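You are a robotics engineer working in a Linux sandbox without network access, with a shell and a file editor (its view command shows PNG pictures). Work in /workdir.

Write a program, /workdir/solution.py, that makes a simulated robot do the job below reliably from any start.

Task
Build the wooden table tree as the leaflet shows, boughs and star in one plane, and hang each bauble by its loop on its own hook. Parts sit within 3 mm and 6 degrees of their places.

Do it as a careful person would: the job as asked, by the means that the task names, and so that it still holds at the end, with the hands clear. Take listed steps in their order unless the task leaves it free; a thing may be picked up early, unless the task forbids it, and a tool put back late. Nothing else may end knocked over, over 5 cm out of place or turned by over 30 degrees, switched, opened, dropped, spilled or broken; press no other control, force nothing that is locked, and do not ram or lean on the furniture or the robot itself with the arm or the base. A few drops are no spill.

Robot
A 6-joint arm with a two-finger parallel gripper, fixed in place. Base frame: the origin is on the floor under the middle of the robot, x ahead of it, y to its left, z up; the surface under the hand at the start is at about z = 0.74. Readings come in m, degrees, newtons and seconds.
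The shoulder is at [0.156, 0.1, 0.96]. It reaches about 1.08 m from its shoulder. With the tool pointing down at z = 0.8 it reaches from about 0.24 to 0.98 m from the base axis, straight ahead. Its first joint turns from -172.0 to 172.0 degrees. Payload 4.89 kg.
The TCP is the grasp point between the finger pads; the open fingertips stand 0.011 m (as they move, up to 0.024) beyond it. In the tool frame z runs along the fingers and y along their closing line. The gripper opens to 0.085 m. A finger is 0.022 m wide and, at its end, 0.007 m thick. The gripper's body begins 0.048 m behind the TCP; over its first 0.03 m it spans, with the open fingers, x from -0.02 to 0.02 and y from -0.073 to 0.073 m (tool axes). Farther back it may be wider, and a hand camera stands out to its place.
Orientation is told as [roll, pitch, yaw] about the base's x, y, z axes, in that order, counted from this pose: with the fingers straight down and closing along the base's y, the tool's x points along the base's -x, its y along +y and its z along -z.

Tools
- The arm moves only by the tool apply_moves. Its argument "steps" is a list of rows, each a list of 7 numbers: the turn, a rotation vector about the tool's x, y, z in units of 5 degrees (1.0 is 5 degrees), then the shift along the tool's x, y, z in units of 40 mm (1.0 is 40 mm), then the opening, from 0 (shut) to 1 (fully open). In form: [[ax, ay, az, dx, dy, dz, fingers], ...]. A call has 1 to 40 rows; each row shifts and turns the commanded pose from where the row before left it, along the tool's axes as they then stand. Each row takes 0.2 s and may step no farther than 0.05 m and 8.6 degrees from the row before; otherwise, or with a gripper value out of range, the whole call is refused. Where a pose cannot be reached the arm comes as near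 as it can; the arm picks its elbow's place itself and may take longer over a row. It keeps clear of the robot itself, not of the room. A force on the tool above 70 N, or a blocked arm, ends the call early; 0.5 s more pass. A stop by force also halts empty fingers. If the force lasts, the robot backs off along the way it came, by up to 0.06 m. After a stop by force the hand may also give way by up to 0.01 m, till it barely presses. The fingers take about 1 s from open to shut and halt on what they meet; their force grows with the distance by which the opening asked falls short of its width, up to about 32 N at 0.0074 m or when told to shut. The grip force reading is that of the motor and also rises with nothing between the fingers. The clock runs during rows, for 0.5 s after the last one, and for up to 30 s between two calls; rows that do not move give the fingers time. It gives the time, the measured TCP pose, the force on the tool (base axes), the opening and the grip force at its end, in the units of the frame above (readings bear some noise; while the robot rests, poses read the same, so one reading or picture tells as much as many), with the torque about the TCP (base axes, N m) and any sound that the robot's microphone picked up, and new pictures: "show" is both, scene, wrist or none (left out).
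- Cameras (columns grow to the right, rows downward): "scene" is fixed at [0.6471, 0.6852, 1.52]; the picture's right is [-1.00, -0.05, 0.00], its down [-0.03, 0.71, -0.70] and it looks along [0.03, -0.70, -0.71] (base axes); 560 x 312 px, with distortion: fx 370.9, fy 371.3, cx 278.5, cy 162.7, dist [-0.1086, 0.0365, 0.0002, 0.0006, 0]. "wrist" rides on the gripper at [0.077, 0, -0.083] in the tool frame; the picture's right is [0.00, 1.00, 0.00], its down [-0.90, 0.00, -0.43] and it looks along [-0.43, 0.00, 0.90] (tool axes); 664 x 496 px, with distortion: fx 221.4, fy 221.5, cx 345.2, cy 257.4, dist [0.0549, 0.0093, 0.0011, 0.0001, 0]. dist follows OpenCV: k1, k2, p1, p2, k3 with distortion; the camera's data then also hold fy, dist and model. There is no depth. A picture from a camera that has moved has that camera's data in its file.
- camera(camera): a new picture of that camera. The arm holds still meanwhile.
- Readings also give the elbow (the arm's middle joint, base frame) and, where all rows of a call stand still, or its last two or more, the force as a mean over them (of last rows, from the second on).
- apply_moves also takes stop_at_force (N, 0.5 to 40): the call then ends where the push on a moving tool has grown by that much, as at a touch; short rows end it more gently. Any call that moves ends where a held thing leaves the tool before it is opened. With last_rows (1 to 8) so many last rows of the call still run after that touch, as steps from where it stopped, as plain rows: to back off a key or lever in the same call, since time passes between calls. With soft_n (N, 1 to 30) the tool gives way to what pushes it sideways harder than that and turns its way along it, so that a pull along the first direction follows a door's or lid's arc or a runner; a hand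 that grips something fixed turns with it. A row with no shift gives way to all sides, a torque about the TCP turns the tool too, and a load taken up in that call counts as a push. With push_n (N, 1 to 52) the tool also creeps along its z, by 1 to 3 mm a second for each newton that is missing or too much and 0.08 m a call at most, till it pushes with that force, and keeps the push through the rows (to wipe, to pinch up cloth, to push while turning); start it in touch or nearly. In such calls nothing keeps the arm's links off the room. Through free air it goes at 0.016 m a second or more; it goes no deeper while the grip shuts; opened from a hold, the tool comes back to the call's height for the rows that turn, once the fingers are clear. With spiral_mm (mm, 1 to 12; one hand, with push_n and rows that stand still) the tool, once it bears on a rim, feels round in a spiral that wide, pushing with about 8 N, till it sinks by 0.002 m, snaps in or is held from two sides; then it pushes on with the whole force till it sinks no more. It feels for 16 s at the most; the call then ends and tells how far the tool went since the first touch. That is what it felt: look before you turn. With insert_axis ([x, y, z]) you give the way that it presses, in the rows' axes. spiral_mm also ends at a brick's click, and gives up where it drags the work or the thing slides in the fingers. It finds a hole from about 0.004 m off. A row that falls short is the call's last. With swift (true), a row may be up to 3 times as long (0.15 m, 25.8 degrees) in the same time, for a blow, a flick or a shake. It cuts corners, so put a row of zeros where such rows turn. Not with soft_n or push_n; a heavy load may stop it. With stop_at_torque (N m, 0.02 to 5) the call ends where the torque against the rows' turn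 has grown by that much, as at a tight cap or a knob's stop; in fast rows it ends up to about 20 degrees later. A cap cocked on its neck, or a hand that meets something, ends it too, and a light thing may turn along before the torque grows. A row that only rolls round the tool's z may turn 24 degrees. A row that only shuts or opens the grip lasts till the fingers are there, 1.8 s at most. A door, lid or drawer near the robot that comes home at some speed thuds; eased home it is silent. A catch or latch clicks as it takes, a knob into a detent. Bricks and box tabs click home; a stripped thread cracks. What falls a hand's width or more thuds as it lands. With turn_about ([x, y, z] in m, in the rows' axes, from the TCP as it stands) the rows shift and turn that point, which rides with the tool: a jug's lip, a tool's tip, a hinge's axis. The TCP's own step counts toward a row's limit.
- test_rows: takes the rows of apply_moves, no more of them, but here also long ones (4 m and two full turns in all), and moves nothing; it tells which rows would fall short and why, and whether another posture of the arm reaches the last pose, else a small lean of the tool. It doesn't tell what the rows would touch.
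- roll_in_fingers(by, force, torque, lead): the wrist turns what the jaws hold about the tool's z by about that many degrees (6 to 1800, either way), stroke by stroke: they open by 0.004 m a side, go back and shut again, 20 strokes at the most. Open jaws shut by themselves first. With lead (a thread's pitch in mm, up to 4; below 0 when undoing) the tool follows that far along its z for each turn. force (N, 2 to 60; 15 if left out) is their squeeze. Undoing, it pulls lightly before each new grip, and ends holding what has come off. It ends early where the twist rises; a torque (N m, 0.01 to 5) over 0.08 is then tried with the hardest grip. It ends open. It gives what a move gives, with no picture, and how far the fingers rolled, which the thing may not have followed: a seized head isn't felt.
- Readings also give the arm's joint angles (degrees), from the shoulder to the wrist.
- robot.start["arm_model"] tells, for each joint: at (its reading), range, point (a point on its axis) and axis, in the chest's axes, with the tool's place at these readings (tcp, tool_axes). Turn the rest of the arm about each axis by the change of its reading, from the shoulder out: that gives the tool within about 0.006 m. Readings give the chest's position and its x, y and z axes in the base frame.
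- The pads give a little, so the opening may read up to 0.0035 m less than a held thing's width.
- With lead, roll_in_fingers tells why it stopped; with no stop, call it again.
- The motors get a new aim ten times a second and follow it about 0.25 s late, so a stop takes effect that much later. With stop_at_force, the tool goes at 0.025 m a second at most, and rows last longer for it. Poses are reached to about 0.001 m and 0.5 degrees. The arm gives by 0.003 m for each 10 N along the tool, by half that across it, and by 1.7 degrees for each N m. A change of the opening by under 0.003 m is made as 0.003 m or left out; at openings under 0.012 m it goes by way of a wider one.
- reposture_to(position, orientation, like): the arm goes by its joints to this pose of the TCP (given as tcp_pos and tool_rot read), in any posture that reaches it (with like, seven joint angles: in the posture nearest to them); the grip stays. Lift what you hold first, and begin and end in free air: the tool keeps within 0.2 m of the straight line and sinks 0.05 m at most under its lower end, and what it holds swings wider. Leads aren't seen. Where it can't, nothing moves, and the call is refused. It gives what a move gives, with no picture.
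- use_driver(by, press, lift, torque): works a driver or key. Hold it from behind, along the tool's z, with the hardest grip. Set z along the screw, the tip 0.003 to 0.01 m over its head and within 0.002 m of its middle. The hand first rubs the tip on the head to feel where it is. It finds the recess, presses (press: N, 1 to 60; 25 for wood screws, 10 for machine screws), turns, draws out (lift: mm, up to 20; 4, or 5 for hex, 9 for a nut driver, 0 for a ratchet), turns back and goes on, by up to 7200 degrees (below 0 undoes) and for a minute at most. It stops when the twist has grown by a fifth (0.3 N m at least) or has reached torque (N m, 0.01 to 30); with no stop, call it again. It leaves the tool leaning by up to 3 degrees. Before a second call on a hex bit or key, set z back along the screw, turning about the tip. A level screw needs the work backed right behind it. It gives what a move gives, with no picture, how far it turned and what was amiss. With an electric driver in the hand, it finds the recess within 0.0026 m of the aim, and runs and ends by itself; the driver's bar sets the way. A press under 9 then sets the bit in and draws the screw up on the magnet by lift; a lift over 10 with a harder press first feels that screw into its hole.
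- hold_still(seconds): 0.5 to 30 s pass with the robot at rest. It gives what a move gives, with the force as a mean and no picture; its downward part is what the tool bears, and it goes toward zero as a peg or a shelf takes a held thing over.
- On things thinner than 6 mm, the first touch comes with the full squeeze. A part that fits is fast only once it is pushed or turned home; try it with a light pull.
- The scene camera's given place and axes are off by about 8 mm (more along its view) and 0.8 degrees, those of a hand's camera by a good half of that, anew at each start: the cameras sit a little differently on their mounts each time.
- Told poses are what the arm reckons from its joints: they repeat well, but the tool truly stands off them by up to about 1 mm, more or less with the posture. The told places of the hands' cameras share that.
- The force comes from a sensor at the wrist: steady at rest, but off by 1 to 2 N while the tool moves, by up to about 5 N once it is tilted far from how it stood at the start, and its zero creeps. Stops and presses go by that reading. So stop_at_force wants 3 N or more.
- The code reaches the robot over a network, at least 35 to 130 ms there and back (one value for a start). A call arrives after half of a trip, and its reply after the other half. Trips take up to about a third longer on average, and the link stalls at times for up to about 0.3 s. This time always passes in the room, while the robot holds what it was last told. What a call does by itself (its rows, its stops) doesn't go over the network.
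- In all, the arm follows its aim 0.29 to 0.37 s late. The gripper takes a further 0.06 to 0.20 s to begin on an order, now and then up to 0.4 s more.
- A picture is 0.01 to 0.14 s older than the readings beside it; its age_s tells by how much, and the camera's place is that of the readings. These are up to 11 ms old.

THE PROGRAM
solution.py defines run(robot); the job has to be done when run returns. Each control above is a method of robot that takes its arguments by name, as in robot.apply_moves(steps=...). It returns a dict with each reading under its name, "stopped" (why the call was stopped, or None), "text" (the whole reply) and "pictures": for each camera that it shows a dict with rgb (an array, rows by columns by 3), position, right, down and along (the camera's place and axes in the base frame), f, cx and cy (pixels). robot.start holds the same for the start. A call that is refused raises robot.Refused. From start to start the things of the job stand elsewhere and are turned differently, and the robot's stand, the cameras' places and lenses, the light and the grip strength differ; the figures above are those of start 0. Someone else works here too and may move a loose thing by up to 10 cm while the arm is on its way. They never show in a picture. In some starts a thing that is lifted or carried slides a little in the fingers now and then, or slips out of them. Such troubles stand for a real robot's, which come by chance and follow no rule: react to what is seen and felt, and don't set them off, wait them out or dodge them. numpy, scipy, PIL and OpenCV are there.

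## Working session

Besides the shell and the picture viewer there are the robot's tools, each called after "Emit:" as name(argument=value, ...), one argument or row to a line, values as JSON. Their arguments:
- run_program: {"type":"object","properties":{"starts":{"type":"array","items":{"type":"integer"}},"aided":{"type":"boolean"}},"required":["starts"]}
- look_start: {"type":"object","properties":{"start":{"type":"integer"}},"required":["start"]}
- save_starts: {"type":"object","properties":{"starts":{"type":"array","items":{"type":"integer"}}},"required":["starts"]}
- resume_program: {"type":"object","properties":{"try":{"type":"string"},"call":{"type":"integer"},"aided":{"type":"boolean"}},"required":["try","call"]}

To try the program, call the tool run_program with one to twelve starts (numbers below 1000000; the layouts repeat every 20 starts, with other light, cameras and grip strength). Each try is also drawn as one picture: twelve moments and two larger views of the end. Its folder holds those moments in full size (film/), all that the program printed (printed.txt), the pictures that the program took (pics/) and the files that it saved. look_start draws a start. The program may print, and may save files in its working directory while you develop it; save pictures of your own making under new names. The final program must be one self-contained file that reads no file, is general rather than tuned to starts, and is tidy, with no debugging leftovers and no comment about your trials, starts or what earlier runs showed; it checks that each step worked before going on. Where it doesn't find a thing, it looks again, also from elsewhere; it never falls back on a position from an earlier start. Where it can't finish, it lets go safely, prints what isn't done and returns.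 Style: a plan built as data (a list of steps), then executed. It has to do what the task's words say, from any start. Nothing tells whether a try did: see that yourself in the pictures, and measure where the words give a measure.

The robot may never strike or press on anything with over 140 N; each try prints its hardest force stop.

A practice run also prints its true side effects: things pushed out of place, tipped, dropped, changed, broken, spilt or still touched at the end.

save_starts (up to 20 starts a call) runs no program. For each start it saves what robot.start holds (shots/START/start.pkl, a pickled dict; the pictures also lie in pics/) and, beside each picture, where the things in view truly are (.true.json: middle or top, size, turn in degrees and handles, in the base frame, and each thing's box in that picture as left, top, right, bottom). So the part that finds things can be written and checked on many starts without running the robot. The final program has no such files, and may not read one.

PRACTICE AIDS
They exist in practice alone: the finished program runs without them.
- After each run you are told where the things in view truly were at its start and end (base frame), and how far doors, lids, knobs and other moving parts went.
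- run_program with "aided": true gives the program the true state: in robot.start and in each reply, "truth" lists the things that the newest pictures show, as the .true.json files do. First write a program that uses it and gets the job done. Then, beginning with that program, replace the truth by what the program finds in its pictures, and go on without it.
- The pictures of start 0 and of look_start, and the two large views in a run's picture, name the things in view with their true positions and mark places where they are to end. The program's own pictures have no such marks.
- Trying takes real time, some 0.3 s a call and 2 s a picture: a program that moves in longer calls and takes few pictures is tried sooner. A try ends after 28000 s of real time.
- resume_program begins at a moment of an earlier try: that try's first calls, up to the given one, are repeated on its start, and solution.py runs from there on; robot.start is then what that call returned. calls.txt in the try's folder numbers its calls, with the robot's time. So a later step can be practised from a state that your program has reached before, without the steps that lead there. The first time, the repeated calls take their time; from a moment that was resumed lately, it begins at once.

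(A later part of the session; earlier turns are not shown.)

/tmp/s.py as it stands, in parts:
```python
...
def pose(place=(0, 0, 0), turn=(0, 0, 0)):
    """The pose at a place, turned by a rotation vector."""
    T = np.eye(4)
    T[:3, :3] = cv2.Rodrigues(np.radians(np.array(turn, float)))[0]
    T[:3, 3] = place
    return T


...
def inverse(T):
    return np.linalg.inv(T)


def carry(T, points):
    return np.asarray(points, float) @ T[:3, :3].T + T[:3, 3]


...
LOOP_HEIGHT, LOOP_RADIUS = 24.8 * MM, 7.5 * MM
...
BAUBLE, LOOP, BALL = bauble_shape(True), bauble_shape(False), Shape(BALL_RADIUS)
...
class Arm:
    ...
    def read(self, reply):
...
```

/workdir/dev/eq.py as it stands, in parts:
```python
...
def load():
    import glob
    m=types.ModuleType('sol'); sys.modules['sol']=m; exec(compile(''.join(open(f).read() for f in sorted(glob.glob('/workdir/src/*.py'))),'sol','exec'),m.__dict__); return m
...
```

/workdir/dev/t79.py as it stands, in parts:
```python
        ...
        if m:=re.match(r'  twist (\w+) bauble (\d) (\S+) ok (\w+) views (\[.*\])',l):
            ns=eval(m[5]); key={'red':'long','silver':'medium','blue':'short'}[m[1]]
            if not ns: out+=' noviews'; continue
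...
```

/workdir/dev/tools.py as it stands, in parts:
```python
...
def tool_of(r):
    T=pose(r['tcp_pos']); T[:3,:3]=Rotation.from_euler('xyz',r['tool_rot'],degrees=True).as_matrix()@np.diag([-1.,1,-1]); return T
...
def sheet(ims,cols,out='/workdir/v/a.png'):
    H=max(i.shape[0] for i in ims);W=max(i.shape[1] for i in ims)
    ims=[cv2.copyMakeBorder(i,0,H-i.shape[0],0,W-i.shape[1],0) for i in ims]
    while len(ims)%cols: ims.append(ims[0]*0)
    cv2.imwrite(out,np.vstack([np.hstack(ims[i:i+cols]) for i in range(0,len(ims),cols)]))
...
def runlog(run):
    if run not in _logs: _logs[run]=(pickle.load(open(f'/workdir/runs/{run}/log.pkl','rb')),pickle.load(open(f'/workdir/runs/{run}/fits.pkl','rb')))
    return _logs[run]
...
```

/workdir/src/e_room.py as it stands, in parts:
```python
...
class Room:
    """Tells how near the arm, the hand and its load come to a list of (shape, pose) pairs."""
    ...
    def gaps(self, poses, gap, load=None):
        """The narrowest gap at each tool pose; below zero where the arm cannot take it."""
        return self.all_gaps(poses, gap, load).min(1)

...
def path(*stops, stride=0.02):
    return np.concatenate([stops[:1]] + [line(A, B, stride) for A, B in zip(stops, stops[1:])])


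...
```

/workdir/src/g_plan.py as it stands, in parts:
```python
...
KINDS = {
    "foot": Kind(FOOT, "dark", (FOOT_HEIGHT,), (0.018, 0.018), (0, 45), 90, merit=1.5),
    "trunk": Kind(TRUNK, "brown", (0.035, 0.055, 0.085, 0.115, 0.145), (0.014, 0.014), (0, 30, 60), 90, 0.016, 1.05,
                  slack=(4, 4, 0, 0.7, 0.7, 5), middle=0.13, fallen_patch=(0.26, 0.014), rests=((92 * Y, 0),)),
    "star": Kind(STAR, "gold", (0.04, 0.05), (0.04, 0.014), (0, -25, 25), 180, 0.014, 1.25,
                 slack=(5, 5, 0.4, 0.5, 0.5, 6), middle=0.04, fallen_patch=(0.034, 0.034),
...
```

Emit:
run_program(
  starts=[201,205,206,208,211,213,216,218],
  aided=true,
)

```text
start 201: the program ran to its end; ended at 611 s after 226 calls; force stops 0; side effects: none; picture: runs/042_start201/film.png
truly, at the start (base frame, m): round tree foot middle [0.526, 0.037, 0.758], turned -34.0 degrees; stepped tree trunk middle [0.888, 0.033, 0.878], turned -116.0 degrees; tree star middle [0.475, -0.221, 0.802], turned -138.0 degrees; long fir bough middle [0.888, 0.288, 0.757], turned -69.0 degrees; looped red bauble middle [0.378, -0.07, 0.785], turned -138.0 degrees; looped red bauble middle [0.333, -0.111, 0.785], turned -138.0 degrees; medium fir bough middle [0.807, 0.209, 0.757], turned -48.0 degrees; looped silver bauble middle [0.415, -0.112, 0.785], turned -138.0 degrees; looped silver bauble middle [0.371, -0.152, 0.785], turned -138.0 degrees; short fir bough middle [0.694, 0.175, 0.757], turned -84.0 degrees; looped blue bauble middle [0.453, -0.153, 0.785], turned -138.0 degrees; looped blue bauble middle [0.409, -0.193, 0.785], turned -138.0 degrees; dimpled bauble board middle [0.413, -0.153, 0.753], turned -138.0 degrees; tree leaflet middle [0.759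, -0.269, 0.873], turned -144.0 degrees
truly, at the end (base frame, m): round tree foot middle [0.526, 0.037, 0.758], turned -34.0 degrees; stepped tree trunk middle [0.526, 0.037, 0.879], turned -124.0 degrees; tree star middle [0.526, 0.037, 1.026], turned 144.0 degrees; long fir bough middle [0.526, 0.037, 0.845], turned -35.0 degrees; looped red bauble middle [0.423, 0.108, 0.81], turned -35.0 degrees; looped red bauble middle [0.628, -0.034, 0.81], turned 147.0 degrees; medium fir bough middle [0.526, 0.037, 0.909], turned -35.0 degrees; looped silver bauble middle [0.45, 0.09, 0.874], turned 145.0 degrees; looped silver bauble middle [0.602, -0.016, 0.874], turned -35.0 degrees; short fir bough middle [0.526, 0.037, 0.973], turned -37.0 degrees; looped blue bauble middle [0.478, 0.073, 0.938], turned 143.0 degrees; looped blue bauble middle [0.574, 0.0, 0.938], turned -36.0 degrees; dimpled bauble board middle [0.413, -0.153, 0.753], turned -138.0 degrees; tree leaflet middle [0.759, -0.269, 0.873], turned -144.0 degrees
The tree is built and its baubles hang.

start 205: the program ran to its end; ended at 733 s after 242 calls; force stops 0; side effects: none; picture: runs/042_start205/film.png
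truly, at the start (base frame, m): round tree foot middle [0.33, -0.472, 0.758], turned 138.0 degrees; stepped tree trunk middle [0.524, -0.571, 0.878], turned -151.0 degrees; tree star middle [0.132, -0.665, 0.802], turned -173.0 degrees; long fir bough middle [0.723, -0.547, 0.757], turned -113.0 degrees; looped red bauble middle [0.14, -0.486, 0.785], turned -173.0 degrees; looped red bauble middle [0.08, -0.493, 0.785], turned -173.0 degrees; medium fir bough middle [0.63, -0.469, 0.757], turned -90.0 degrees; looped silver bauble middle [0.147, -0.542, 0.785], turned -173.0 degrees; looped silver bauble middle [0.087, -0.549, 0.785], turned -173.0 degrees; short fir bough middle [0.533, -0.404, 0.757], turned 72.0 degrees; looped blue bauble middle [0.154, -0.597, 0.785], turned -173.0 degrees; looped blue bauble middle [0.094, -0.605, 0.785], turned -173.0 degrees; dimpled bauble board middle [0.12, -0.574, 0.753], turned -173.0 degrees; trunk holder block middle [0.524, -0.571, 0.755], turned -151.0 degrees
truly, at the end (base frame, m): round tree foot middle [0.338, -0.466, 0.758], turned 144.0 degrees; stepped tree trunk middle [0.338, -0.466, 0.879], turned -125.0 degrees; tree star middle [0.338, -0.466, 1.026], turned -36.0 degrees; long fir bough middle [0.338, -0.466, 0.845], turned -35.0 degrees; looped red bauble middle [0.237, -0.394, 0.81], turned -44.0 degrees; looped red bauble middle [0.439, -0.539, 0.81], turned 144.0 degrees; medium fir bough middle [0.338, -0.466, 0.909], turned -35.0 degrees; looped silver bauble middle [0.262, -0.412, 0.874], turned 144.0 degrees; looped silver bauble middle [0.414, -0.519, 0.874], turned 144.0 degrees; short fir bough middle [0.338, -0.466, 0.973], turned 144.0 degrees; looped blue bauble middle [0.289,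 -0.43, 0.938], turned 148.0 degrees; looped blue bauble middle [0.387, -0.501, 0.938], turned 145.0 degrees; trunk holder block middle [0.524, -0.571, 0.755], turned -151.0 degrees
Setback: the red bauble 1's loop is off the line of its hook.
The tree is built and its baubles hang.

start 206: the program ran to its end; ended at 629 s after 223 calls; force stops 0; side effects: none; picture: runs/042_start206/film.png
truly, at the start (base frame, m): round tree foot middle [0.629, -0.082, 0.758], turned -87.0 degrees; stepped tree trunk middle [0.852, 0.022, 0.878], turned -142.0 degrees; tree star middle [0.487, -0.27, 0.802], turned -144.0 degrees; long fir bough middle [0.843, 0.247, 0.757], turned -41.0 degrees; looped red bauble middle [0.408, -0.109, 0.785], turned -144.0 degrees; looped red bauble middle [0.359, -0.145, 0.785], turned -144.0 degrees; medium fir bough middle [0.752, 0.176, 0.757], turned 124.0 degrees; looped silver bauble middle [0.441, -0.155, 0.785], turned -144.0 degrees; looped silver bauble middle [0.392, -0.19, 0.785], turned -144.0 degrees; short fir bough middle [0.692, 0.149, 0.757], turned -44.0 degrees; looped blue bauble middle [0.474, -0.2, 0.785], turned -144.0 degrees; looped blue bauble middle [0.425, -0.235, 0.785], turned -144.0 degrees; tree leaflet middle [0.781, -0.294, 0.873], turned -135.0 degrees; dimpled bauble board middle [0.433, -0.196, 0.753], turned -144.0 degrees; trunk holder block middle [0.852, 0.022, 0.755], turned -142.0 degrees
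truly, at the end (base frame, m): round tree foot middle [0.629, -0.082, 0.758], turned -87.0 degrees; stepped tree trunk middle [0.629, -0.082, 0.879], turned -176.0 degrees; tree star middle [0.629, -0.083, 1.026], turned -175.0 degrees; long fir bough middle [0.629, -0.082, 0.845], turned 5.0 degrees; looped red bauble middle [0.504, -0.092, 0.81], turned 5.0 degrees; looped red bauble middle [0.753, -0.073, 0.81], turned -174.0 degrees; medium fir bough middle [0.628, -0.082, 0.909], turned -176.0 degrees; looped silver bauble middle [0.536, -0.089, 0.874], turned -177.0 degrees; looped silver bauble middle [0.721, -0.074, 0.874], turned 3.0 degrees; short fir bough middle [0.629, -0.083, 0.973], turned 4.0 degrees; looped blue bauble middle [0.568, -0.087, 0.938], turned -175.0 degrees; looped blue bauble middle [0.689, -0.077, 0.938], turned 3.0 degrees; trunk holder block middle [0.852, 0.022, 0.755], turned -142.0 degrees; tree leaflet middle [0.781, -0.294, 0.873], turned -135.0 degrees; dimpled bauble board middle [0.434, -0.197, 0.753], turned -144.0 degrees
The tree is built and its baubles hang.

start 208: the program ran to its end; ended at 689 s after 231 calls; force stops 0; side effects: none; picture: runs/042_start208/film.png
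truly, at the start (base frame, m): round tree foot middle [0.647, -0.015, 0.758], turned -138.0 degrees; stepped tree trunk middle [0.945, -0.035, 0.878], turned -142.0 degrees; tree star middle [0.488, -0.224, 0.802], turned -145.0 degrees; long fir bough middle [0.859, 0.255, 0.757], turned -52.0 degrees; looped red bauble middle [0.411, -0.062, 0.785], turned -145.0 degrees; looped red bauble middle [0.361, -0.097, 0.785], turned -145.0 degrees; medium fir bough middle [0.83, 0.171, 0.757], turned -55.0 degrees; looped silver bauble middle [0.443, -0.108, 0.785], turned -145.0 degrees; looped silver bauble middle [0.394, -0.143, 0.785], turned -145.0 degrees; short fir bough middle [0.692, 0.141, 0.757], turned -58.0 degrees; looped blue bauble middle [0.475, -0.154, 0.785], turned -145.0 degrees; looped blue bauble middle [0.426, -0.188, 0.785], turned -145.0 degrees; dimpled bauble board middle [0.435, -0.149, 0.753], turned -145.0 degrees; tree leaflet middle [0.746, -0.242, 0.873], turned -128.0 degrees
truly, at the end (base frame, m): round tree foot middle [0.647, -0.015, 0.758], turned -138.0 degrees; stepped tree trunk middle [0.647, -0.015, 0.879], turned -48.0 degrees; tree star middle [0.647, -0.015, 1.026], turned -139.0 degrees; long fir bough middle [0.647, -0.015, 0.845], turned 42.0 degrees; looped red bauble middle [0.555, -0.098, 0.81], turned 42.0 degrees; looped red bauble middle [0.74, 0.069, 0.81], turned -140.0 degrees; medium fir bough middle [0.647, -0.015, 0.909], turned 42.0 degrees; looped silver bauble middle [0.578, -0.076, 0.874], turned -139.0 degrees; looped silver bauble middle [0.717, 0.047, 0.874], turned -141.0 degrees; short fir bough middle [0.647, -0.015, 0.973], turned 41.0 degrees; looped blue bauble middle [0.602, -0.055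, 0.938], turned -136.0 degrees; looped blue bauble middle [0.694, 0.025, 0.938], turned 41.0 degrees; dimpled bauble board middle [0.435, -0.149, 0.753], turned -145.0 degrees; tree leaflet middle [0.746, -0.242, 0.873], turned -128.0 degrees
The tree is built and its baubles hang.

start 211: the program ran to its end; ended at 614 s after 226 calls; force stops 0; side effects: none; picture: runs/042_start211/film.png
truly, at the start (base frame, m): round tree foot middle [0.653, -0.209, 0.758], turned 177.0 degrees; stepped tree trunk middle [0.888, -0.113, 0.878], turned -172.0 degrees; tree star middle [0.526, -0.384, 0.802], turned -137.0 degrees; long fir bough middle [0.942, 0.04, 0.757], turned -55.0 degrees; looped red bauble middle [0.428, -0.234, 0.785], turned -137.0 degrees; looped red bauble middle [0.384, -0.275, 0.785], turned -137.0 degrees; medium fir bough middle [0.761, 0.076, 0.757], turned -45.0 degrees; looped silver bauble middle [0.466, -0.275, 0.785], turned -137.0 degrees; looped silver bauble middle [0.422, -0.316, 0.785], turned -137.0 degrees; short fir bough middle [0.696, 0.013, 0.757], turned 168.0 degrees; looped blue bauble middle [0.504, -0.316, 0.785], turned -137.0 degrees; looped blue bauble middle [0.46, -0.357, 0.785], turned -137.0 degrees; dimpled bauble board middle [0.463, -0.317, 0.753], turned -137.0 degrees
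truly, at the end (base frame, m): round tree foot middle [0.653, -0.209, 0.758], turned 177.0 degrees; stepped tree trunk middle [0.654, -0.209, 0.879], turned 177.0 degrees; tree star middle [0.654, -0.21, 1.026], turned 87.0 degrees; long fir bough middle [0.654, -0.209, 0.845], turned -93.0 degrees; looped red bauble middle [0.661, -0.085, 0.81], turned 87.0 degrees; looped red bauble middle [0.647, -0.334, 0.81], turned -94.0 degrees; medium fir bough middle [0.654, -0.21, 0.909], turned -93.0 degrees; looped silver bauble middle [0.659, -0.117, 0.874], turned 87.0 degrees; looped silver bauble middle [0.648, -0.302, 0.874], turned -96.0 degrees; short fir bough middle [0.654, -0.21, 0.973], turned 86.0 degrees; looped blue bauble middle [0.658, -0.149, 0.938], turned 86.0 degrees; looped blue bauble middle [0.65, -0.27, 0.938], turned -94.0 degrees; dimpled bauble board middle [0.464, -0.317, 0.753], turned -137.0 degrees; tree leaflet middle [0.774, -0.431, 0.873], turned -136.0 degrees
The tree is built and its baubles hang.

start 213: the program ran to its end; ended at 628 s after 223 calls; force stops 0; side effects: none; picture: runs/042_start213/film.png
truly, at the start (base frame, m): round tree foot middle [0.273, -0.503, 0.758], turned -162.0 degrees; stepped tree trunk middle [0.474, -0.698, 0.878], turned -168.0 degrees; tree star middle [0.054, -0.553, 0.802], turned 180.0 degrees; long fir bough middle [0.577, -0.542, 0.757], turned 97.0 degrees; looped red bauble middle [0.084, -0.376, 0.785], turned 180.0 degrees; looped red bauble middle [0.024, -0.376, 0.785], turned 180.0 degrees; medium fir bough middle [0.506, -0.512, 0.757], turned -95.0 degrees; looped silver bauble middle [0.084, -0.432, 0.785], turned 180.0 degrees; looped silver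 bauble middle [0.024, -0.432, 0.785], turned 180.0 degrees; short fir bough middle [0.424, -0.469, 0.757], turned -102.0 degrees; looped blue bauble middle [0.084, -0.488, 0.785], turned 180.0 degrees; looped blue bauble middle [0.024, -0.488, 0.785], turned 180.0 degrees; trunk holder block middle [0.474, -0.698, 0.755], turned -168.0 degrees; capless gold bauble middle [0.761, -0.442, 0.782], turned 180.0 degrees; capless gold bauble middle [0.761, -0.504, 0.782], turned 180.0 degrees
truly, at the end (base frame, m): round tree foot middle [0.273, -0.503, 0.758], turned -162.0 degrees; stepped tree trunk middle [0.273, -0.503, 0.879], turned -162.0 degrees; tree star middle [0.273, -0.503, 1.026], turned 19.0 degrees; long fir bough middle [0.273, -0.504, 0.845], turned -162.0 degrees; looped red bauble middle [0.155, -0.542, 0.81], turned 17.0 degrees; looped red bauble middle [0.391, -0.464, 0.81], turned -161.0 degrees; medium fir bough middle [0.273, -0.503, 0.909], turned 18.0 degrees; looped silver bauble middle [0.184, -0.532, 0.874], turned 19.0 degrees; looped silver bauble middle [0.361, -0.474, 0.874], turned -158.0 degrees; short fir bough middle [0.273, -0.503, 0.973], turned 19.0 degrees; looped blue bauble middle [0.215, -0.523, 0.938], turned 20.0 degrees; looped blue bauble middle [0.33, -0.483, 0.938], turned -161.0 degrees; dimpled bauble board middle [0.054, -0.461, 0.753], turned 180.0 degrees; tree leaflet middle [0.167, -0.782, 0.873], turned 177.0 degrees
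The tree is built and its baubles hang.

start 216: the program ran to its end; ended at 644 s after 229 calls; force stops 0; side effects: none; picture: runs/042_start216/film.png
truly, at the start (base frame, m): round tree foot middle [0.657, -0.024, 0.758], turned 145.0 degrees; stepped tree trunk middle [0.876, 0.039, 0.878], turned -141.0 degrees; tree star middle [0.548, -0.283, 0.802], turned -157.0 degrees; long fir bough middle [0.999, 0.208, 0.757], turned 136.0 degrees; looped red bauble middle [0.505, -0.109, 0.785], turned -157.0 degrees; looped red bauble middle [0.45, -0.133, 0.785], turned -157.0 degrees; medium fir bough middle [0.875, 0.204, 0.757], turned -43.0 degrees; looped silver bauble middle [0.527, -0.16, 0.785], turned -157.0 degrees; looped silver bauble middle [0.472, -0.184, 0.785], turned -157.0 degrees; short fir bough middle [0.726, 0.144, 0.757], turned -39.0 degrees; looped blue bauble middle [0.55, -0.212, 0.785], turned -157.0 degrees; looped blue bauble middle [0.495, -0.236, 0.785], turned -157.0 degrees; dimpled bauble board middle [0.511, -0.199, 0.753], turned -157.0 degrees; tree leaflet middle [0.832, -0.255, 0.873], turned -135.0 degrees
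truly, at the end (base frame, m): round tree foot middle [0.658, -0.024, 0.758], turned 145.0 degrees; stepped tree trunk middle [0.657, -0.024, 0.879], turned 145.0 degrees; tree star middle [0.658, -0.024, 1.026], turned -125.0 degrees; long fir bough middle [0.657, -0.024, 0.845], turned -125.0 degrees; looped red bauble middle [0.586, -0.126, 0.81], turned -125.0 degrees; looped red bauble middle [0.73, 0.079, 0.81], turned 58.0 degrees; medium fir bough middle [0.657, -0.023, 0.909], turned 55.0 degrees; looped silver bauble middle [0.604, -0.099, 0.874], turned -125.0 degrees; looped silver bauble middle [0.711, 0.052, 0.874], turned 56.0 degrees; short fir bough middle [0.657, -0.024, 0.973], turned 55.0 degrees; looped blue bauble middle [0.622, -0.073, 0.938], turned -126.0 degrees; looped blue bauble middle [0.692, 0.026, 0.938], turned 52.0 degrees; dimpled bauble board middle [0.511, -0.199, 0.753], turned -157.0 degrees; trunk holder block middle [0.876, 0.04, 0.755], turned -141.0 degrees; tree leaflet middle [0.832, -0.255, 0.873], turned -135.0 degrees
The tree is built and its baubles hang.

start 218: the program ran to its end; ended at 666 s after 233 calls; force stops 0; side effects: none; picture: runs/042_start218/film.png
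truly, at the start (base frame, m): round tree foot middle [0.603, -0.197, 0.758], turned -47.0 degrees; stepped tree trunk middle [0.772, -0.113, 0.878], turned -155.0 degrees; tree star middle [0.494, -0.421, 0.802], turned -135.0 degrees; long fir bough middle [0.877, 0.019, 0.757], turned -51.0 degrees; looped red bauble middle [0.389, -0.275, 0.785], turned -135.0 degrees; looped red bauble middle [0.347, -0.318, 0.785], turned -135.0 degrees; medium fir bough middle [0.751, 0.052, 0.757], turned -45.0 degrees; looped silver bauble middle [0.429, -0.315, 0.785], turned -135.0 degrees; looped silver bauble middle [0.387, -0.357, 0.785], turned -135.0 degrees; short fir bough middle [0.583, 0.028, 0.757], turned 99.0 degrees; looped blue bauble middle [0.469, -0.354, 0.785], turned -135.0 degrees; looped blue bauble middle [0.426, -0.397, 0.785], turned -135.0 degrees; trunk holder block middle [0.772, -0.113, 0.755], turned -155.0 degrees; dimpled bauble board middle [0.428, -0.356, 0.753], turned -135.0 degrees
truly, at the end (base frame, m): round tree foot middle [0.603, -0.197, 0.758], turned -47.0 degrees; stepped tree trunk middle [0.603, -0.197, 0.879], turned 133.0 degrees; tree star middle [0.603, -0.197, 1.026], turned -137.0 degrees; long fir bough middle [0.603, -0.196, 0.845], turned 43.0 degrees; looped red bauble middle [0.511, -0.282, 0.81], turned -141.0 degrees; looped red bauble middle [0.694, -0.112, 0.81], turned -137.0 degrees; medium fir bough middle [0.603, -0.196, 0.909], turned 43.0 degrees; looped silver bauble middle [0.535, -0.259, 0.874], turned -141.0 degrees; looped silver bauble middle [0.67, -0.133, 0.874], turned 42.0 degrees; short fir bough middle [0.603, -0.197, 0.973], turned -138.0 degrees; looped blue bauble middle [0.557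, -0.237, 0.938], turned -138.0 degrees; looped blue bauble middle [0.648, -0.156, 0.938], turned 41.0 degrees; trunk holder block middle [0.772, -0.113, 0.755], turned -155.0 degrees; dimpled bauble board middle [0.428, -0.356, 0.753], turned -135.0 degrees; tree leaflet middle [0.761, -0.397, 0.873], turned -135.0 degrees
Setback: the short bough would not stay in its place.
The tree is built and its baubles hang.
```

```bash
cd /workdir; python - <<'EOF'
s=open('dev/t79.py').read()
s=s.replace("            ns=eval(m[5]);","            if 'twist' not in tr[i-2]: continue\n            ns=eval(m[5]);")
open('dev/t79.py','w').write(s)
EOF
python dev/t79.py 042 | cut -c1-200 | sed 's/042_start//'
```

```text
201 red 1 | L2  10.7 ( 11) 0.86 ->[ -0.  -8. -30.] 0.1s | L2  -0.3 (  0) 0.73
201 red 2 | L2   3.7 (  2) 0.72
201 silver 1 | L2  16.7 ( 16) 0.83 ->[-180.    0.  -25.] 0.1s | L2   1.1 (  1) 0.89
201 silver 2 | L2   1.8 (  3) 0.84
201 blue 1 | L2   3.9 (  1) 0.69
      ~~ tight #209 [('short bough', 30, -4)] 19

201 blue 2 | L2 -16.4 (-16) 0.85 -> [180.   8. -30.] 0.1s | L2  -0.6 (  1) 0.74

      ~~ tight #121 [('long bough', 26, -2)] 25

      !! hang: the red bauble 1's loop is off the line of its hook

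205 red 1 | L2  -9.1 (-19) 0.80 ->[ -0.   0. -25.] 0.1s | L2  -0.6 ( -9) 0.80
205 red 2 | L2  -0.8 ( -2) 0.80
205 silver 1 | L2  -9.9 ( -9) 0.75 ->[180.   0. -30.] 0.1s | L2  -0.6 (  0) 0.86
205 silver 2 | L2   5.3 (  5) 0.80 -> -0.   0. -30.] 0.1s | L2  -2.2 ( -1) 0.86
205 blue 1 | L2   3.9 (  4) 0.84
205 blue 2 | L2  -6.1 ( -6) 0.81 ->[ -0.   0. -30.] 0.1s | L2  -0.8 (  1) 0.73

206 red 1 | L2   8.1 (  8) 0.72 -> -0.   0. -30.] 0.1s | L2  -1.7 (  0) 0.77
206 red 2 | L2   1.9 (  1) 0.67
206 silver 1 | L2  -2.0 ( -1) 0.83
206 silver 2 | L2  -1.2 ( -1) 0.64
206 blue 1 | L2 -13.0 (-12) 0.78 -> [180.   0. -30.] 0.2s | L2   1.9 (  1) 0.81
206 blue 2 | L2  -1.0 ( -1) 0.82

208 red 1 | L2   4.1 (  4) 0.77 -> -0.   0. -30.] 0.2s | L2   0.5 (  0) 0.75
208 red 2 | L2  -7.2 ( -8) 0.74 ->[ 10.  16. -45.] 0.4s | L2  -2.6 ( -2) 0.71
208 silver 1 | L2  -4.8 ( -5) 0.78 ->[180.   0. -30.] 0.1s | L2  -0.1 ( -1) 0.88
208 silver 2 | L2  -2.0 ( -3) 0.93
208 blue 1 | L2   1.6 (  3) 0.64
208 blue 2 | L2   8.0 (  9) 0.79 ->-180.    0.  -30.] 0.1s | L2  -0.4 (  0) 0.77

211 red 1 | L2  -5.3 ( -5) 0.84 ->[180.   0. -30.] 0.1s | L2  -0.4 (  0) 0.71
211 red 2 | L2   7.1 (  6) 0.74 ->180.  -8. -25.] 0.3s | L2  -0.1 ( -1) 0.74
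211 silver 1 | L2 -12.5 (-12) 0.89 -> [-180.    0.  -30.] 0.2s | L2   1.0 (  0) 0.79
211 silver 2 | L2  -0.7 ( -3) 0.80
211 blue 1 | L2   0.3 (  0) 0.80
211 blue 2 | L2   1.0 (  0) 0.81

213 red 1 | L2  -3.5 ( -1) 0.75
213 red 2 | L2 -10.8 (-10) 0.79 -> [ -0.   8. -30.] 0.2s | L2  -0.0 (  1) 0.77
213 silver 1 | L2  -1.5 (  1) 0.79
213 silver 2 | L2   3.3 (  4) 0.84
213 blue 1 | L2  -4.2 ( -3) 0.83 ->[ -0.   0. -30.] 0.1s | L2   2.7 (  1) 0.75
213 blue 2 | L2   4.3 (  4) 0.76 -> -0.   0. -30.] 0.1s | L2   2.2 (  0) 0.76

216 red 1 | L2  -5.6 ( -6) 0.63 ->[180.   0. -30.] 0.1s | L2   0.7 (  0) 0.75
216 red 2 | L2   3.8 (  3) 0.64
216 silver 1 | L2  -1.5 (  0) 0.79
216 silver 2 | L2 -16.0 (-16) 0.76 -> [180.   0. -30.] 0.1s | L2  -2.6 (  1) 0.77
216 blue 1 | L2   5.0 (  4) 0.75 ->180.   0. -30.] 0.2s | L2   1.1 ( -1) 0.65
216 blue 2 | L2  -8.3 (-11) 0.62 ->[180.   0. -30.] 0.2s | L2   0.0 ( -3) 0.63

218 red 1 | L2  -2.8 ( -4) 0.69
218 red 2 | L2   5.1 (  5) 0.65 ->  0.   0. -40.] 0.2s | L2   0.0 (  0) 0.70
218 silver 1 | L2  -2.9 ( -4) 0.80
218 silver 2 | L2  -1.5 ( -1) 0.88
      !! hang: the short bough would not stay in its place

218 blue 1 | L2  -5.6 ( -6) 0.75 ->[180.   0. -30.] 0.1s | L2  -0.8 (  0) 0.80
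218 blue 2 | L2  10.5 ( 10) 0.81 ->[180.   0. -30.] 0.1s | L2  -2.7 ( -1) 0.76
loop 74 1.96 9.9
```

```bash
cd /workdir; awk '/== take red bauble 1/{f=1} /== take silver bauble 1/{f=0} f' runs/042_start205/trace.txt | grep -v "BALL\|  fit.*BAUBLE v1" | cut -c1-190 | head -90; python - <<'EOF'
import pickle
L=pickle.load(open('/workdir/runs/042_start205/log.pkl','rb')); last=None
for r in L:
    for t in r.get('truth',[]):
        if 'foot' in t['name'] and (t['centre'],t['yaw'])!=last: last=(t['centre'],t['yaw']); print(r['n'],last)
EOF
```

```text
== take red bauble 1 after #113
  way hang red bauble 1 cost -0.27 lean 15 grip [-0.56 -0.1  17.8 ] att [ 15.75  10.75 169.69] 0.5s
    #114 t=349.8 31r {'show': 'wrist'} [ 154.  -530.   844.2] F[1.1, 0.2, 0.9] gap 0.0425   
    #115 t=351.5 4r {'show': 'wrist'} [ 140.8 -487.   844.1] F[1.1, -0.6, 0.7] gap 0.0425   
  fit57 BAUBLE v2 sup 0.81 moved [ 0.86  0.16 -0.12] [ 0.32 -0.32 -0.04] -> [ 139.44 -486.75  775.88] yaw -172.89 up [0.28 0.35]
    #116 t=355.4 15r {'stop_at_force': 3.5, 'show': 'wrist'} [ 139.7 -486.2  793.8] F[1.1, -0.3, 1.3] gap 0.0425   
  fit59 BAUBLE v3 sup 0.74 moved [ 0.11  0.03 -0.19] [-0.02  0.17 -0.02] -> [ 139.33 -486.8   775.69] yaw -172.90 up [0.12 0.32]
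    #117 t=357.4 2r  [ 139.7 -486.2  793.8] F[1.2, -0.1, 1.6] gap 0.0275   
    #118 t=359.4 6r  [ 140.  -485.7  843.8] F[0.7, -0.2, 0.4] gap 0.0275   
== hang red bauble 1 after #118
  way hang red bauble 1 cost -1.41 lean 15 grip [-0.48  0.07 18.11] att [ 15.75  10.75 169.69] 0.0s
    #119 t=365.7 26r {'show': 'wrist'} [ 269.2 -309.9  900.1] F[-0.2, 0.6, 0.0] gap 0.0275   
    #120 t=367.6 5r {'show': 'wrist'} [ 206.7 -380.5  891.2] F[0.5, 1.5, 0.0] gap 0.0275   
  fit60 BAUBLE v2 sup 0.75 moved [0.55 0.1  0.45] [2.02 0.63 0.13] -> [ 3.43 -0.   17.35] yaw -169.95 up [-14.6   -2.56]
  fit62 BAUBLE v2 sup 0.74 moved [ 0.35  0.01 -0.2 ] [2.03 0.63 0.14] -> [ 3.37 -0.   17.41] yaw -169.96 up [-14.6   -2.57]
  load  [0.55 0.1  0.45] [2.02 0.63 0.13]
  fit63 long bough v2 sup 0.80 moved [-0.69  0.5   0.11] [ 0.34 -0.02 -0.37] -> [ 330.76 -473.61  828.42] yaw 136.04 up [0.34 0.52]
  way hang red bauble 1 cost 0.84 lean 15 grip [-1.22  0.59 17.63] att [ 17.37  20.33 159.42] 0.1s
~~ tight #121 [('long bough', 26, -2)] 25
    #121 t=371.1 10r {'show': 'wrist'} [ 217.4 -363.7  841.5] F[-7.0, 9.6, 25.1] gap 0.0275   
  load  [-0.15  0.22  0.09] [0.07 0.1  0.48]
!! hang: the red bauble 1's loop is off the line of its hook
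    #122 t=372.7 3r  [ 217.4 -363.8  841.4] F[-6.6, 9.0, 24.9] gap 0.0275   
  way hang red bauble 1 cost -1.03 lean 15 grip [-1.1   0.4  17.53] att [ 16.86  21.58 164.31] 0.0s
== hang red bauble 1 after #122
  way hang red bauble 1 cost -1.03 lean 15 grip [-1.1   0.4  17.53] att [ 16.86  21.58 164.31] 0.0s
    #123 t=374.8 5r {'show': 'wrist'} [ 264.7 -309.6  897. ] F[0.1, 0.9, -1.0] gap 0.0275   
  load  [-0.05 -0.08  0.05] [ 0.27  0.17 -0.15]
  fit68 long bough v1 sup 0.65 moved [0.15 1.66 0.01] [ 0.41 -0.59  1.48] -> [ 329.5  -474.7   828.45] yaw 137.51 up [1.05 0.41]
  way hang red bauble 1 cost 0.53 lean 15 grip [-1.09  0.57 17.48] att [ 15.8    9.81 164.74] 0.1s
    #124 t=378.1 10r {'show': 'wrist'} [ 216.1 -369.2  834.8] F[0.6, 1.2, 0.8] gap 0.0275   
  load  [-0.13 -0.22 -0.04] [-0.53  0.34  0.11]
    #125 t=382.1 15r {'stop_at_force': 3.5, 'show': 'wrist'} [ 240.9 -391.1  826.5] F[0.0, 1.6, 0.2] gap 0.0275   
  load  [0.13 0.25 0.13] [ 0.41  0.34 -0.01]
    #126 t=383.7 3r {'stop_at_force': 3.5} [ 240.8 -391.1  822.6] F[0.0, 1.1, 0.7] gap 0.0275   
== let_go red bauble 1 after #126
    #127 t=385.6 2r  [ 240.8 -391.1  822.6] F[0.1, 0.9, 0.6] gap 0.0416   
    #128 t=388.0 8r {'show': 'wrist'} [ 220.7 -372.4  875.5] F[0.5, 0.6, -0.4] gap 0.042   
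== straighten red bauble 1 after #128
    #129 t=390.3 7r {'show': 'wrist'} [ 279.9 -318.8  879.2] F[-0.1, 0.4, 0.0] gap 0.0416   
    #130 t=391.8 3r {'show': 'wrist'} [ 279.1 -318.4  879.3] F[0.0, 0.5, 0.4] gap 0.0416   
  fit76 BAUBLE v2 sup 0.80 moved [ 0.26 -1.54 -0.43] [-0.16 -0.52 -7.38] -> [ 236.35 -392.12  802.72] yaw -49.85 up [0.8 0.9]
  twist red bauble 1 -7.4 ok True views [129, 130]
  fit77 BAUBLE v2 sup 0.80 moved [ 0.53 -0.38 -0.51] [-0.21 -0.07 -1.72] -> [ 236.4  -392.78  802.22] yaw -51.56 up [0.91 1.08]
  twist red bauble 1 -9.1 ok True views [129, 130]
  squaring red bauble 1 -9.1 [ -0.   0. -25.] 0.1s
    #131 t=394.1 5r  [ 218.1 -369.8  875.1] F[0.5, 1.3, 0.4] gap 0.0416   
    #132 t=397.6 13r {'stop_at_force': 3.5} [ 234.5 -390.5  819.5] F[0.1, 0.7, 0.3] gap 0.0416   
    #133 t=399.2 2r  [ 234.6 -390.6  819.6] F[0.1, 1.0, 0.6] gap 0.0279   
    #134 t=400.6 2r {'stop_at_force': 3.5} [ 233.7 -390.1  821. ] F[0.2, 1.1, 0.2] gap 0.0279   
    #135 t=402.2 2r  [ 233.9 -390.   821. ] F[0.3, 1.0, 0.0] gap 0.042   
    #136 t=404.3 6r  [ 215.  -372.8  875. ] F[0.1, 1.1, -0.8] gap 0.042   
    #137 t=406.5 7r {'show': 'wrist'} [ 269.  -313.7  875. ] F[0.4, 0.5, 0.0] gap 0.042   
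    #138 t=408.6 6r {'show': 'wrist'} [ 177.3 -413.8  875.1] F[0.4, 0.7, -0.3] gap 0.042   
  fit78 BAUBLE v2 sup 0.77 moved [ 1.57 -2.06 -1.67] [ 1.31 -0.14  0.  ] -> [ 236.95 -393.4   801.48] yaw -42.48 up [ 0.06 -0.46]
  twist red bauble 1 -0.0 ok True views [137, 138]
  fit79 BAUBLE v2 sup 0.80 moved [ 0.28 -0.01 -0.32] [ 0.34 -0.08 -0.54] -> [ 237.15 -393.59  801.15] yaw -43.03 up [-0.23 -0.65]
  twist red bauble 1 -0.6 ok True views [137, 138]
  way hang red bauble 2 cost -1.07 lean 30 grip [-4.89  0.   18.03] att [-7.66 10.23 -4.28] 0.1s
== take red bauble 2 after #138
  way hang red bauble 2 cost -1.07 lean 30 grip [-4.89  0.   18.03] att [-7.66 10.23 -4.28] 0.1s
    #139 t=415.6 28r {'show': 'wrist'} [  91.2 -538.6  843.3] F[1.0, 0.4, 1.2] gap 0.042   
    #140 t=417.3 4r {'show': 'wrist'} [  85.5 -493.1  843.9] F[1.3, -0.1, 1.2] gap 0.042   
  fit80 BAUBLE v2 sup 0.84 moved [ 0.43 -0.11  0.12] [0.11 0.39 0.05] -> [  80.29 -493.9   776.12] yaw -172.80 up [-0.4   0.06]
    #141 t=421.2 15r {'stop_at_force': 3.5, 'show': 'wrist'} [  85.1 -493.3  794.7] F[1.4, -0.4, 2.1] gap 0.042   
  fit82 BAUBLE v3 sup 0.77 moved [-0.05  0.06  0.02] [0.24 0.25 0.07] -> [  80.35 -493.95  776.14] yaw -172.73 up [-0.68  0.27]
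    #142 t=423.2 2r  [  85.1 -493.2  794.2] F[1.3, -0.2, 1.9] gap 0.0279   
    #143 t=425.2 6r  [  85.6 -492.9  843.7] F[1.2, 0.5, 0.5] gap 0.0279   
== hang red bauble 2 after #143
  way hang red bauble 2 cost -1.25 lean 30 grip [-5.    0.04 18.51] att [-7.66 10.23 -4.28] 0.0s
    #144 t=432.5 29r {'show': 'wrist'} [ 439.7 -608.   859.6] F[0.8, -1.0, 0.8] gap 0.0279   
    #145 t=434.5 5r {'show': 'wrist'} [ 503.2 -531.9  903.3] F[0.8, -0.7, 0.3] gap 0.0279   
  fit83 BAUBLE v2 sup 0.67 moved [0.14 0.2  1.13] [5.84 0.06 0.21] -> [ 4.37  0.19 17.58] yaw 179.62 up [-28.94  -5.92]
  fit85 BAUBLE v2 sup 0.69 moved [0.34 0.34 0.27] [-0.9   0.07  0.14] -> [ 4.67  0.2  17.24] yaw 179.69 up [-28.93  -6.18]
  load  [0.14 0.2  1.13] [5.84 0.06 0.21]
  fit86 long bough v2 sup 0.30 moved [ 0.32 -0.18 -0.03] [-0.67  0.56 -0.78] -> [ 329.38 -474.35  828.42] yaw 136.74 up [0.18 0.3 ]
== follow long bough after #145
    #146 t=439.4 18r {'show': 'wrist'} [ 467.4 -447.3 1176. ] F[1.1, 0.0, 0.5] gap 0.0279   
    #147 t=442.1 9r {'show': 'wrist'} [ 399.7 -350.3 1176.6] F[0.8, 0.7, 0.3] gap 0.0279   
    #148 t=444.7 9r {'show': 'wrist'} [ 280.3 -342.4 1176.2] F[0.8, 0.9, 0.0] gap 0.0279   
  fit87 None v3 sup 0.78 moved [ 0.98 -1.16 -0.22] [ 0.   -0.    3.19] -> [ 338.97 -466.28  739.79] yaw 55.59 up [-0.07 -0.22]
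  way hang red bauble 2 cost -1.25 lean 31 grip [-5.15  1.63 17.29] att [-7.66 10.23 -4.28] 0.0s
    #149 t=469.0 38r {'show': 'wrist'} [ 462.  -587.7  855.1] F[0.8, -0.5, 1.0] gap 0.0279   
    #150 t=471.0 5r {'show': 'wrist'} [ 501.4 -536.8  929.3] F[0.2, -1.1, 0.4] gap 0.0279   
  fit88 BAUBLE v2 sup 0.84 moved [-0.78 -0.08 -0.51] [0.12 0.36 0.32] -> [ 5.31  0.16 17.63] yaw 179.19 up [-29.25  -6.04]
  fit90 BAUBLE v2 sup 0.83 moved [-0.52  0.    0.27] [6.99 0.26 0.44] -> [ 5.39  0.16 17.52] yaw 179.09 up [-29.19  -5.91]
  load  [-0.78 -0.08 -0.51] [0.12 0.36 0.32]
  fit91 long bough v2 sup 0.90 moved [ 0.28 -2.62  0.51] [-1.38  0.34 -1.3 ] -> [ 338.61 -465.92  828.7 ] yaw 144.40 up [-0.11 -0.37]
  way hang red bauble 2 cost -1.25 lean 31 grip [-4.47  1.78 17.77] att [-7.66 10.23 -4.28] 0.0s
    #151 t=473.9 8r {'show': 'wrist'} [ 469.1 -560.5  834.1] F[1.1, -0.2, 0.4] gap 0.0279   
0 ([0.33, -0.472, 0.758], 138.0)
26 ([0.33, -0.472, 0.758], 137.0)
121 ([0.337, -0.465, 0.763], 145.0)
123 ([0.338, -0.466, 0.758], 144.0)
```

```bash
cd /workdir; cat > dev/t81.py <<'EOF'
exec(open('/workdir/dev/tools.py').read())
run='042_start205'; L,F=runlog(run); B=F[63]['pose']; held=F[60]['pose']; A=tool_of(L[120])
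P=[A]
for r in L[121]['args']['steps']: P.append(P[-1]@pose(np.array(r[3:6])*.04,np.array(r[:3])*5))
print(len(P)); room=Room([(KINDS['long bough'].shape,B)])
for T in path(*P,stride=.007):
    loop=carry(inverse(B)@T@held,LOOP_HEIGHT*Z)*1000
    print(T[:3,3]*1000,'loop in bough',loop,'hand',(room.gaps([T],.0275)*1000).round(1),'with load',(room.gaps([T],.0275,(BAUBLE,held))*1000).round(1))
print(carry(inverse(B)@tool_of(L[121])@held,LOOP_HEIGHT*Z)*1000, L[121]['wrist_torque'])
ims=[cv2.resize(np.ascontiguousarray(L[n]['pictures']['wrist']['rgb'][::-1,::-1,::-1][60:400,150:490]),None,fx=1.5,fy=1.5) for n in (120,121)]
sheet(ims,2)
EOF
python dev/t81.py; grep -n -B22 "would not stay" runs/042_start218/trace.txt | grep -v "BAUBLE\|BALL" | cut -c1-180 | head -30
```

```text
11
[ 206.7 -380.5  891.2] loop in bough [154.03  21.61  69.93] hand [22.1] with load [22.1]
[ 210.64 -376.58  891.2 ] loop in bough [153.91  16.06  69.99] hand [27.6] with load [24.8]
[ 214.57 -372.66  891.2 ] loop in bough [153.8   10.51  70.05] hand [30.] with load [24.]
[ 218.51 -368.74  891.2 ] loop in bough [153.69   4.95  70.11] hand [29.7] with load [23.2]
[ 222.44 -364.81  891.2 ] loop in bough [153.58  -0.6   70.17] hand [29.1] with load [22.4]
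[ 226.38 -360.89  891.2 ] loop in bough [153.47  -6.16  70.23] hand [28.5] with load [21.8]
[ 230.31 -356.97  891.2 ] loop in bough [153.36 -11.71  70.29] hand [27.9] with load [21.8]
[ 234.25 -353.05  891.2 ] loop in bough [153.25 -17.26  70.35] hand [27.6] with load [21.9]
[ 238.18 -349.13  891.2 ] loop in bough [153.14 -22.82  70.4 ] hand [27.6] with load [24.6]
[ 242.12 -345.21  891.2 ] loop in bough [153.03 -28.37  70.46] hand [27.6] with load [27.6]
[ 242.12 -345.21  891.2 ] loop in bough [153.03 -28.37  70.46] hand [27.6] with load [27.6]
[ 240.37 -346.81  886.37] loop in bough [153.23 -26.    65.59] hand [23.2] with load [23.2]
[ 238.62 -348.41  881.54] loop in bough [153.43 -23.64  60.72] hand [18.9] with load [18.2]
[ 236.87 -350.01  876.71] loop in bough [153.64 -21.27  55.85] hand [14.5] with load [12.9]
[ 235.12 -351.61  871.89] loop in bough [153.84 -18.9   50.98] hand [10.2] with load [8.9]
[ 233.37 -353.21  867.06] loop in bough [154.05 -16.54  46.11] hand [5.9] with load [5.7]
[ 231.63 -354.82  862.23] loop in bough [154.25 -14.17  41.24] hand [1.9] with load [1.9]
[ 229.88 -356.42  857.4 ] loop in bough [154.46 -11.81  36.37] hand [-2.] with load [-2.]
[ 228.13 -358.02  852.57] loop in bough [154.67  -9.44  31.5 ] hand [-1.] with load [-1.]
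[ 226.38 -359.62  847.74] loop in bough [154.87  -7.08  26.62] hand [2.] with load [1.5]
[ 224.63 -361.22  842.92] loop in bough [155.08  -4.72  21.75] hand [5.3] with load [1.8]
[ 222.88 -362.82  838.09] loop in bough [155.29  -2.36  16.87] hand [8.7] with load [2.]
[ 221.13 -364.42  833.26] loop in bough [155.5  -0.   12. ] hand [12.1] with load [2.1]
[ 221.13 -364.42  833.26] loop in bough [155.5   0.   12. ] hand [12.1] with load [2.1]
[ 221.13 -364.42  833.26] loop in bough [155.5   0.   12. ] hand [12.1] with load [2.1]
[158.79   2.04  20.25] [-0.49, 0.17, -0.19]
449-    #186 t=547.5 9r {'show': 'wrist'} [ 566.9 -290.8 1002.8] F[1.3, 0.0, -0.5] gap 0.0281   
453-  load  [-0.42  0.57  0.37] [-0.37 -0.14 -0.88]
454-  fit140 short bough v2 sup 0.84 moved [0.25 0.2  0.04] [-0.15  0.31 -0.27] -> [ 602.61 -196.07  957.23] yaw -137.55 up [-0.43 -0.24]
455-  way hang blue bauble 1 cost -4.90 lean 31 grip [ 5.98 -1.52 17.08] att [-30.56 -13.71  16.78] 0.0s
456-    #187 t=551.6 14r {'show': 'wrist'} [ 496.6 -233.7 1043.3] F[1.3, 0.0, -1.2] gap 0.0281   
457-    #188 t=553.6 6r {'show': 'wrist'} [ 540.6 -273.5  984.6] F[0.7, 0.5, -0.3] gap 0.0281   
461-  load  [ 0.34 -0.66 -0.49] [ 0.07 -0.02 -0.04]
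462-  fit144 short bough v2 sup 0.77 moved [-0.12 -0.05 -0.06] [ 0.48 -0.27  0.14] -> [ 602.67 -195.95  957.17] yaw -137.41 up [-0.56  0.3 ]
463-  way hang blue bauble 1 cost -5.99 lean 31 grip [ 5.65 -0.83 17.56] att [13.27 21.78 16.95] 0.0s
464-    #189 t=557.9 15r {'show': 'wrist'} [ 483.  -212.3  998.1] F[1.0, -0.7, -1.4] gap 0.0281   
465-    #190 t=560.5 9r {'show': 'wrist'} [ 566.7 -289.8 1003.7] F[1.2, 0.0, -0.8] gap 0.0281   
469-  load  [-0.41  0.83  0.46] [-0.26 -0.07 -0.66]
470-  fit148 short bough v2 sup 0.83 moved [0.17 0.14 0.04] [-0.2   0.32  0.09] -> [ 602.64 -196.17  957.21] yaw -137.32 up [-0.66 -0.06]
471:!! hang: the short bough would not stay in its place
```

View /workdir/v/a.png

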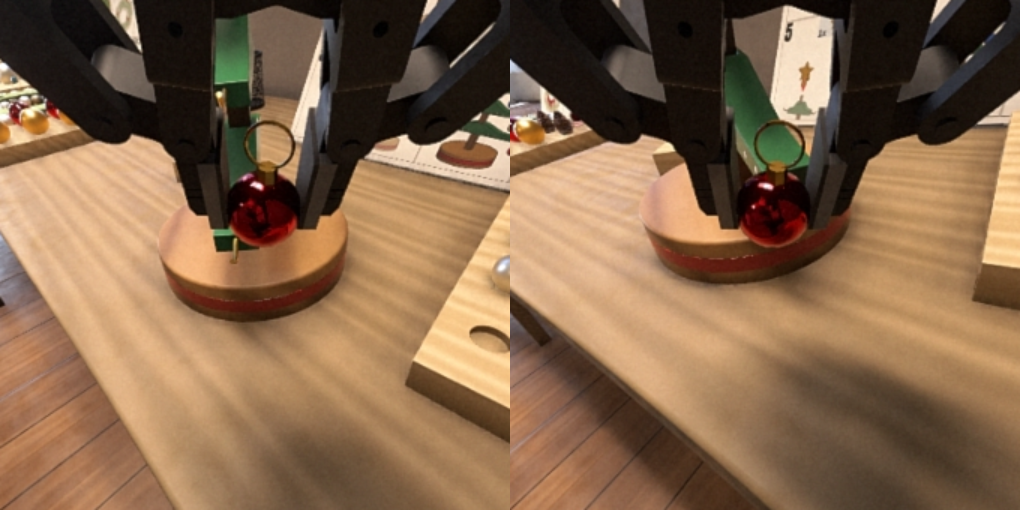

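```bash
cd /workdir; cat dev/replay.py; cat dev/noway.py
```

```text
import sys,pickle,os,types
# replays a logged run through its own solution.py and saves every route() question
def load(run):
    src=open(f'/workdir/runs/{run}/solution.py').read().split('\nimport pickle as _pickle')[0]
    m=types.ModuleType('sol'); sys.modules['sol']=m; exec(compile(src,'sol','exec'),m.__dict__); return m
class Done(Exception): pass
class Fake:
    class Refused(Exception): pass
    def __init__(s,run): s.L=pickle.load(open(f'/workdir/runs/{run}/log.pkl','rb')); s.start=s.L[0]; s.n=0
    def __getattr__(s,name):
        def call(**kw):
            s.n+=1
            if s.n>=len(s.L): raise Done
            return s.L[s.n]
        return call
if __name__=='__main__':
  for run in sys.argv[1:]:
    m=load(run); R=Fake(run); Q=[]; r0=m.route
    names={id(v):k for k,v in m.__dict__.items() if isinstance(v,m.Shape)}; names.update({id(k.shape):n for n,k in m.KINDS.items() if 'bough' in n})
    def route(things,start,goal,gap,load):
        r=r0(things,start,goal,gap,load); Q.append(dict(n=R.n,things=[(names[id(s)],T) for s,T in things],start=start,goal=goal,gap=gap,load=load and (names[id(load[0])],load[1]),ok=r is not None)); return r
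    m.route=route
    try: m.run(R)
    except Done: pass
    pickle.dump(Q,open(f'/workdir/runs/{run}/routes.pkl','wb'))
import sys,pickle,os,types,dataclasses
sys.path.insert(0,'/workdir/dev'); from replay import Fake,Done
os.makedirs('/tmp/rp',exist_ok=True); os.chdir('/tmp/rp')
for run in sys.argv[1:]:
    m=types.ModuleType('sol'); sys.modules['sol']=m; exec(compile(open(f'/workdir/runs/{run}/solution.py').read(),'sol','exec'),m.__dict__)
    Q=[]; w0=m.Job.way
    def way(self,step):
        r=w0(self,step)
        if r is None or (step.part in self.last_seen):
            Q.append(dict(n=m.SPY.n,ok=r is not None,step=dataclasses.astuple(step),things={k:(m._names[id(s)],T) for k,(s,T) in self.things.items()},load=self.load and self.load[1],width=self.width))
        return r
    m.Job.way=way; m._pickle=types.SimpleNamespace(dump=lambda *a:None)
    try: m.run(Fake(run))
    except Done: pass
    pickle.dump(Q,open(f'/workdir/runs/{run}/noway.pkl','wb'))
```

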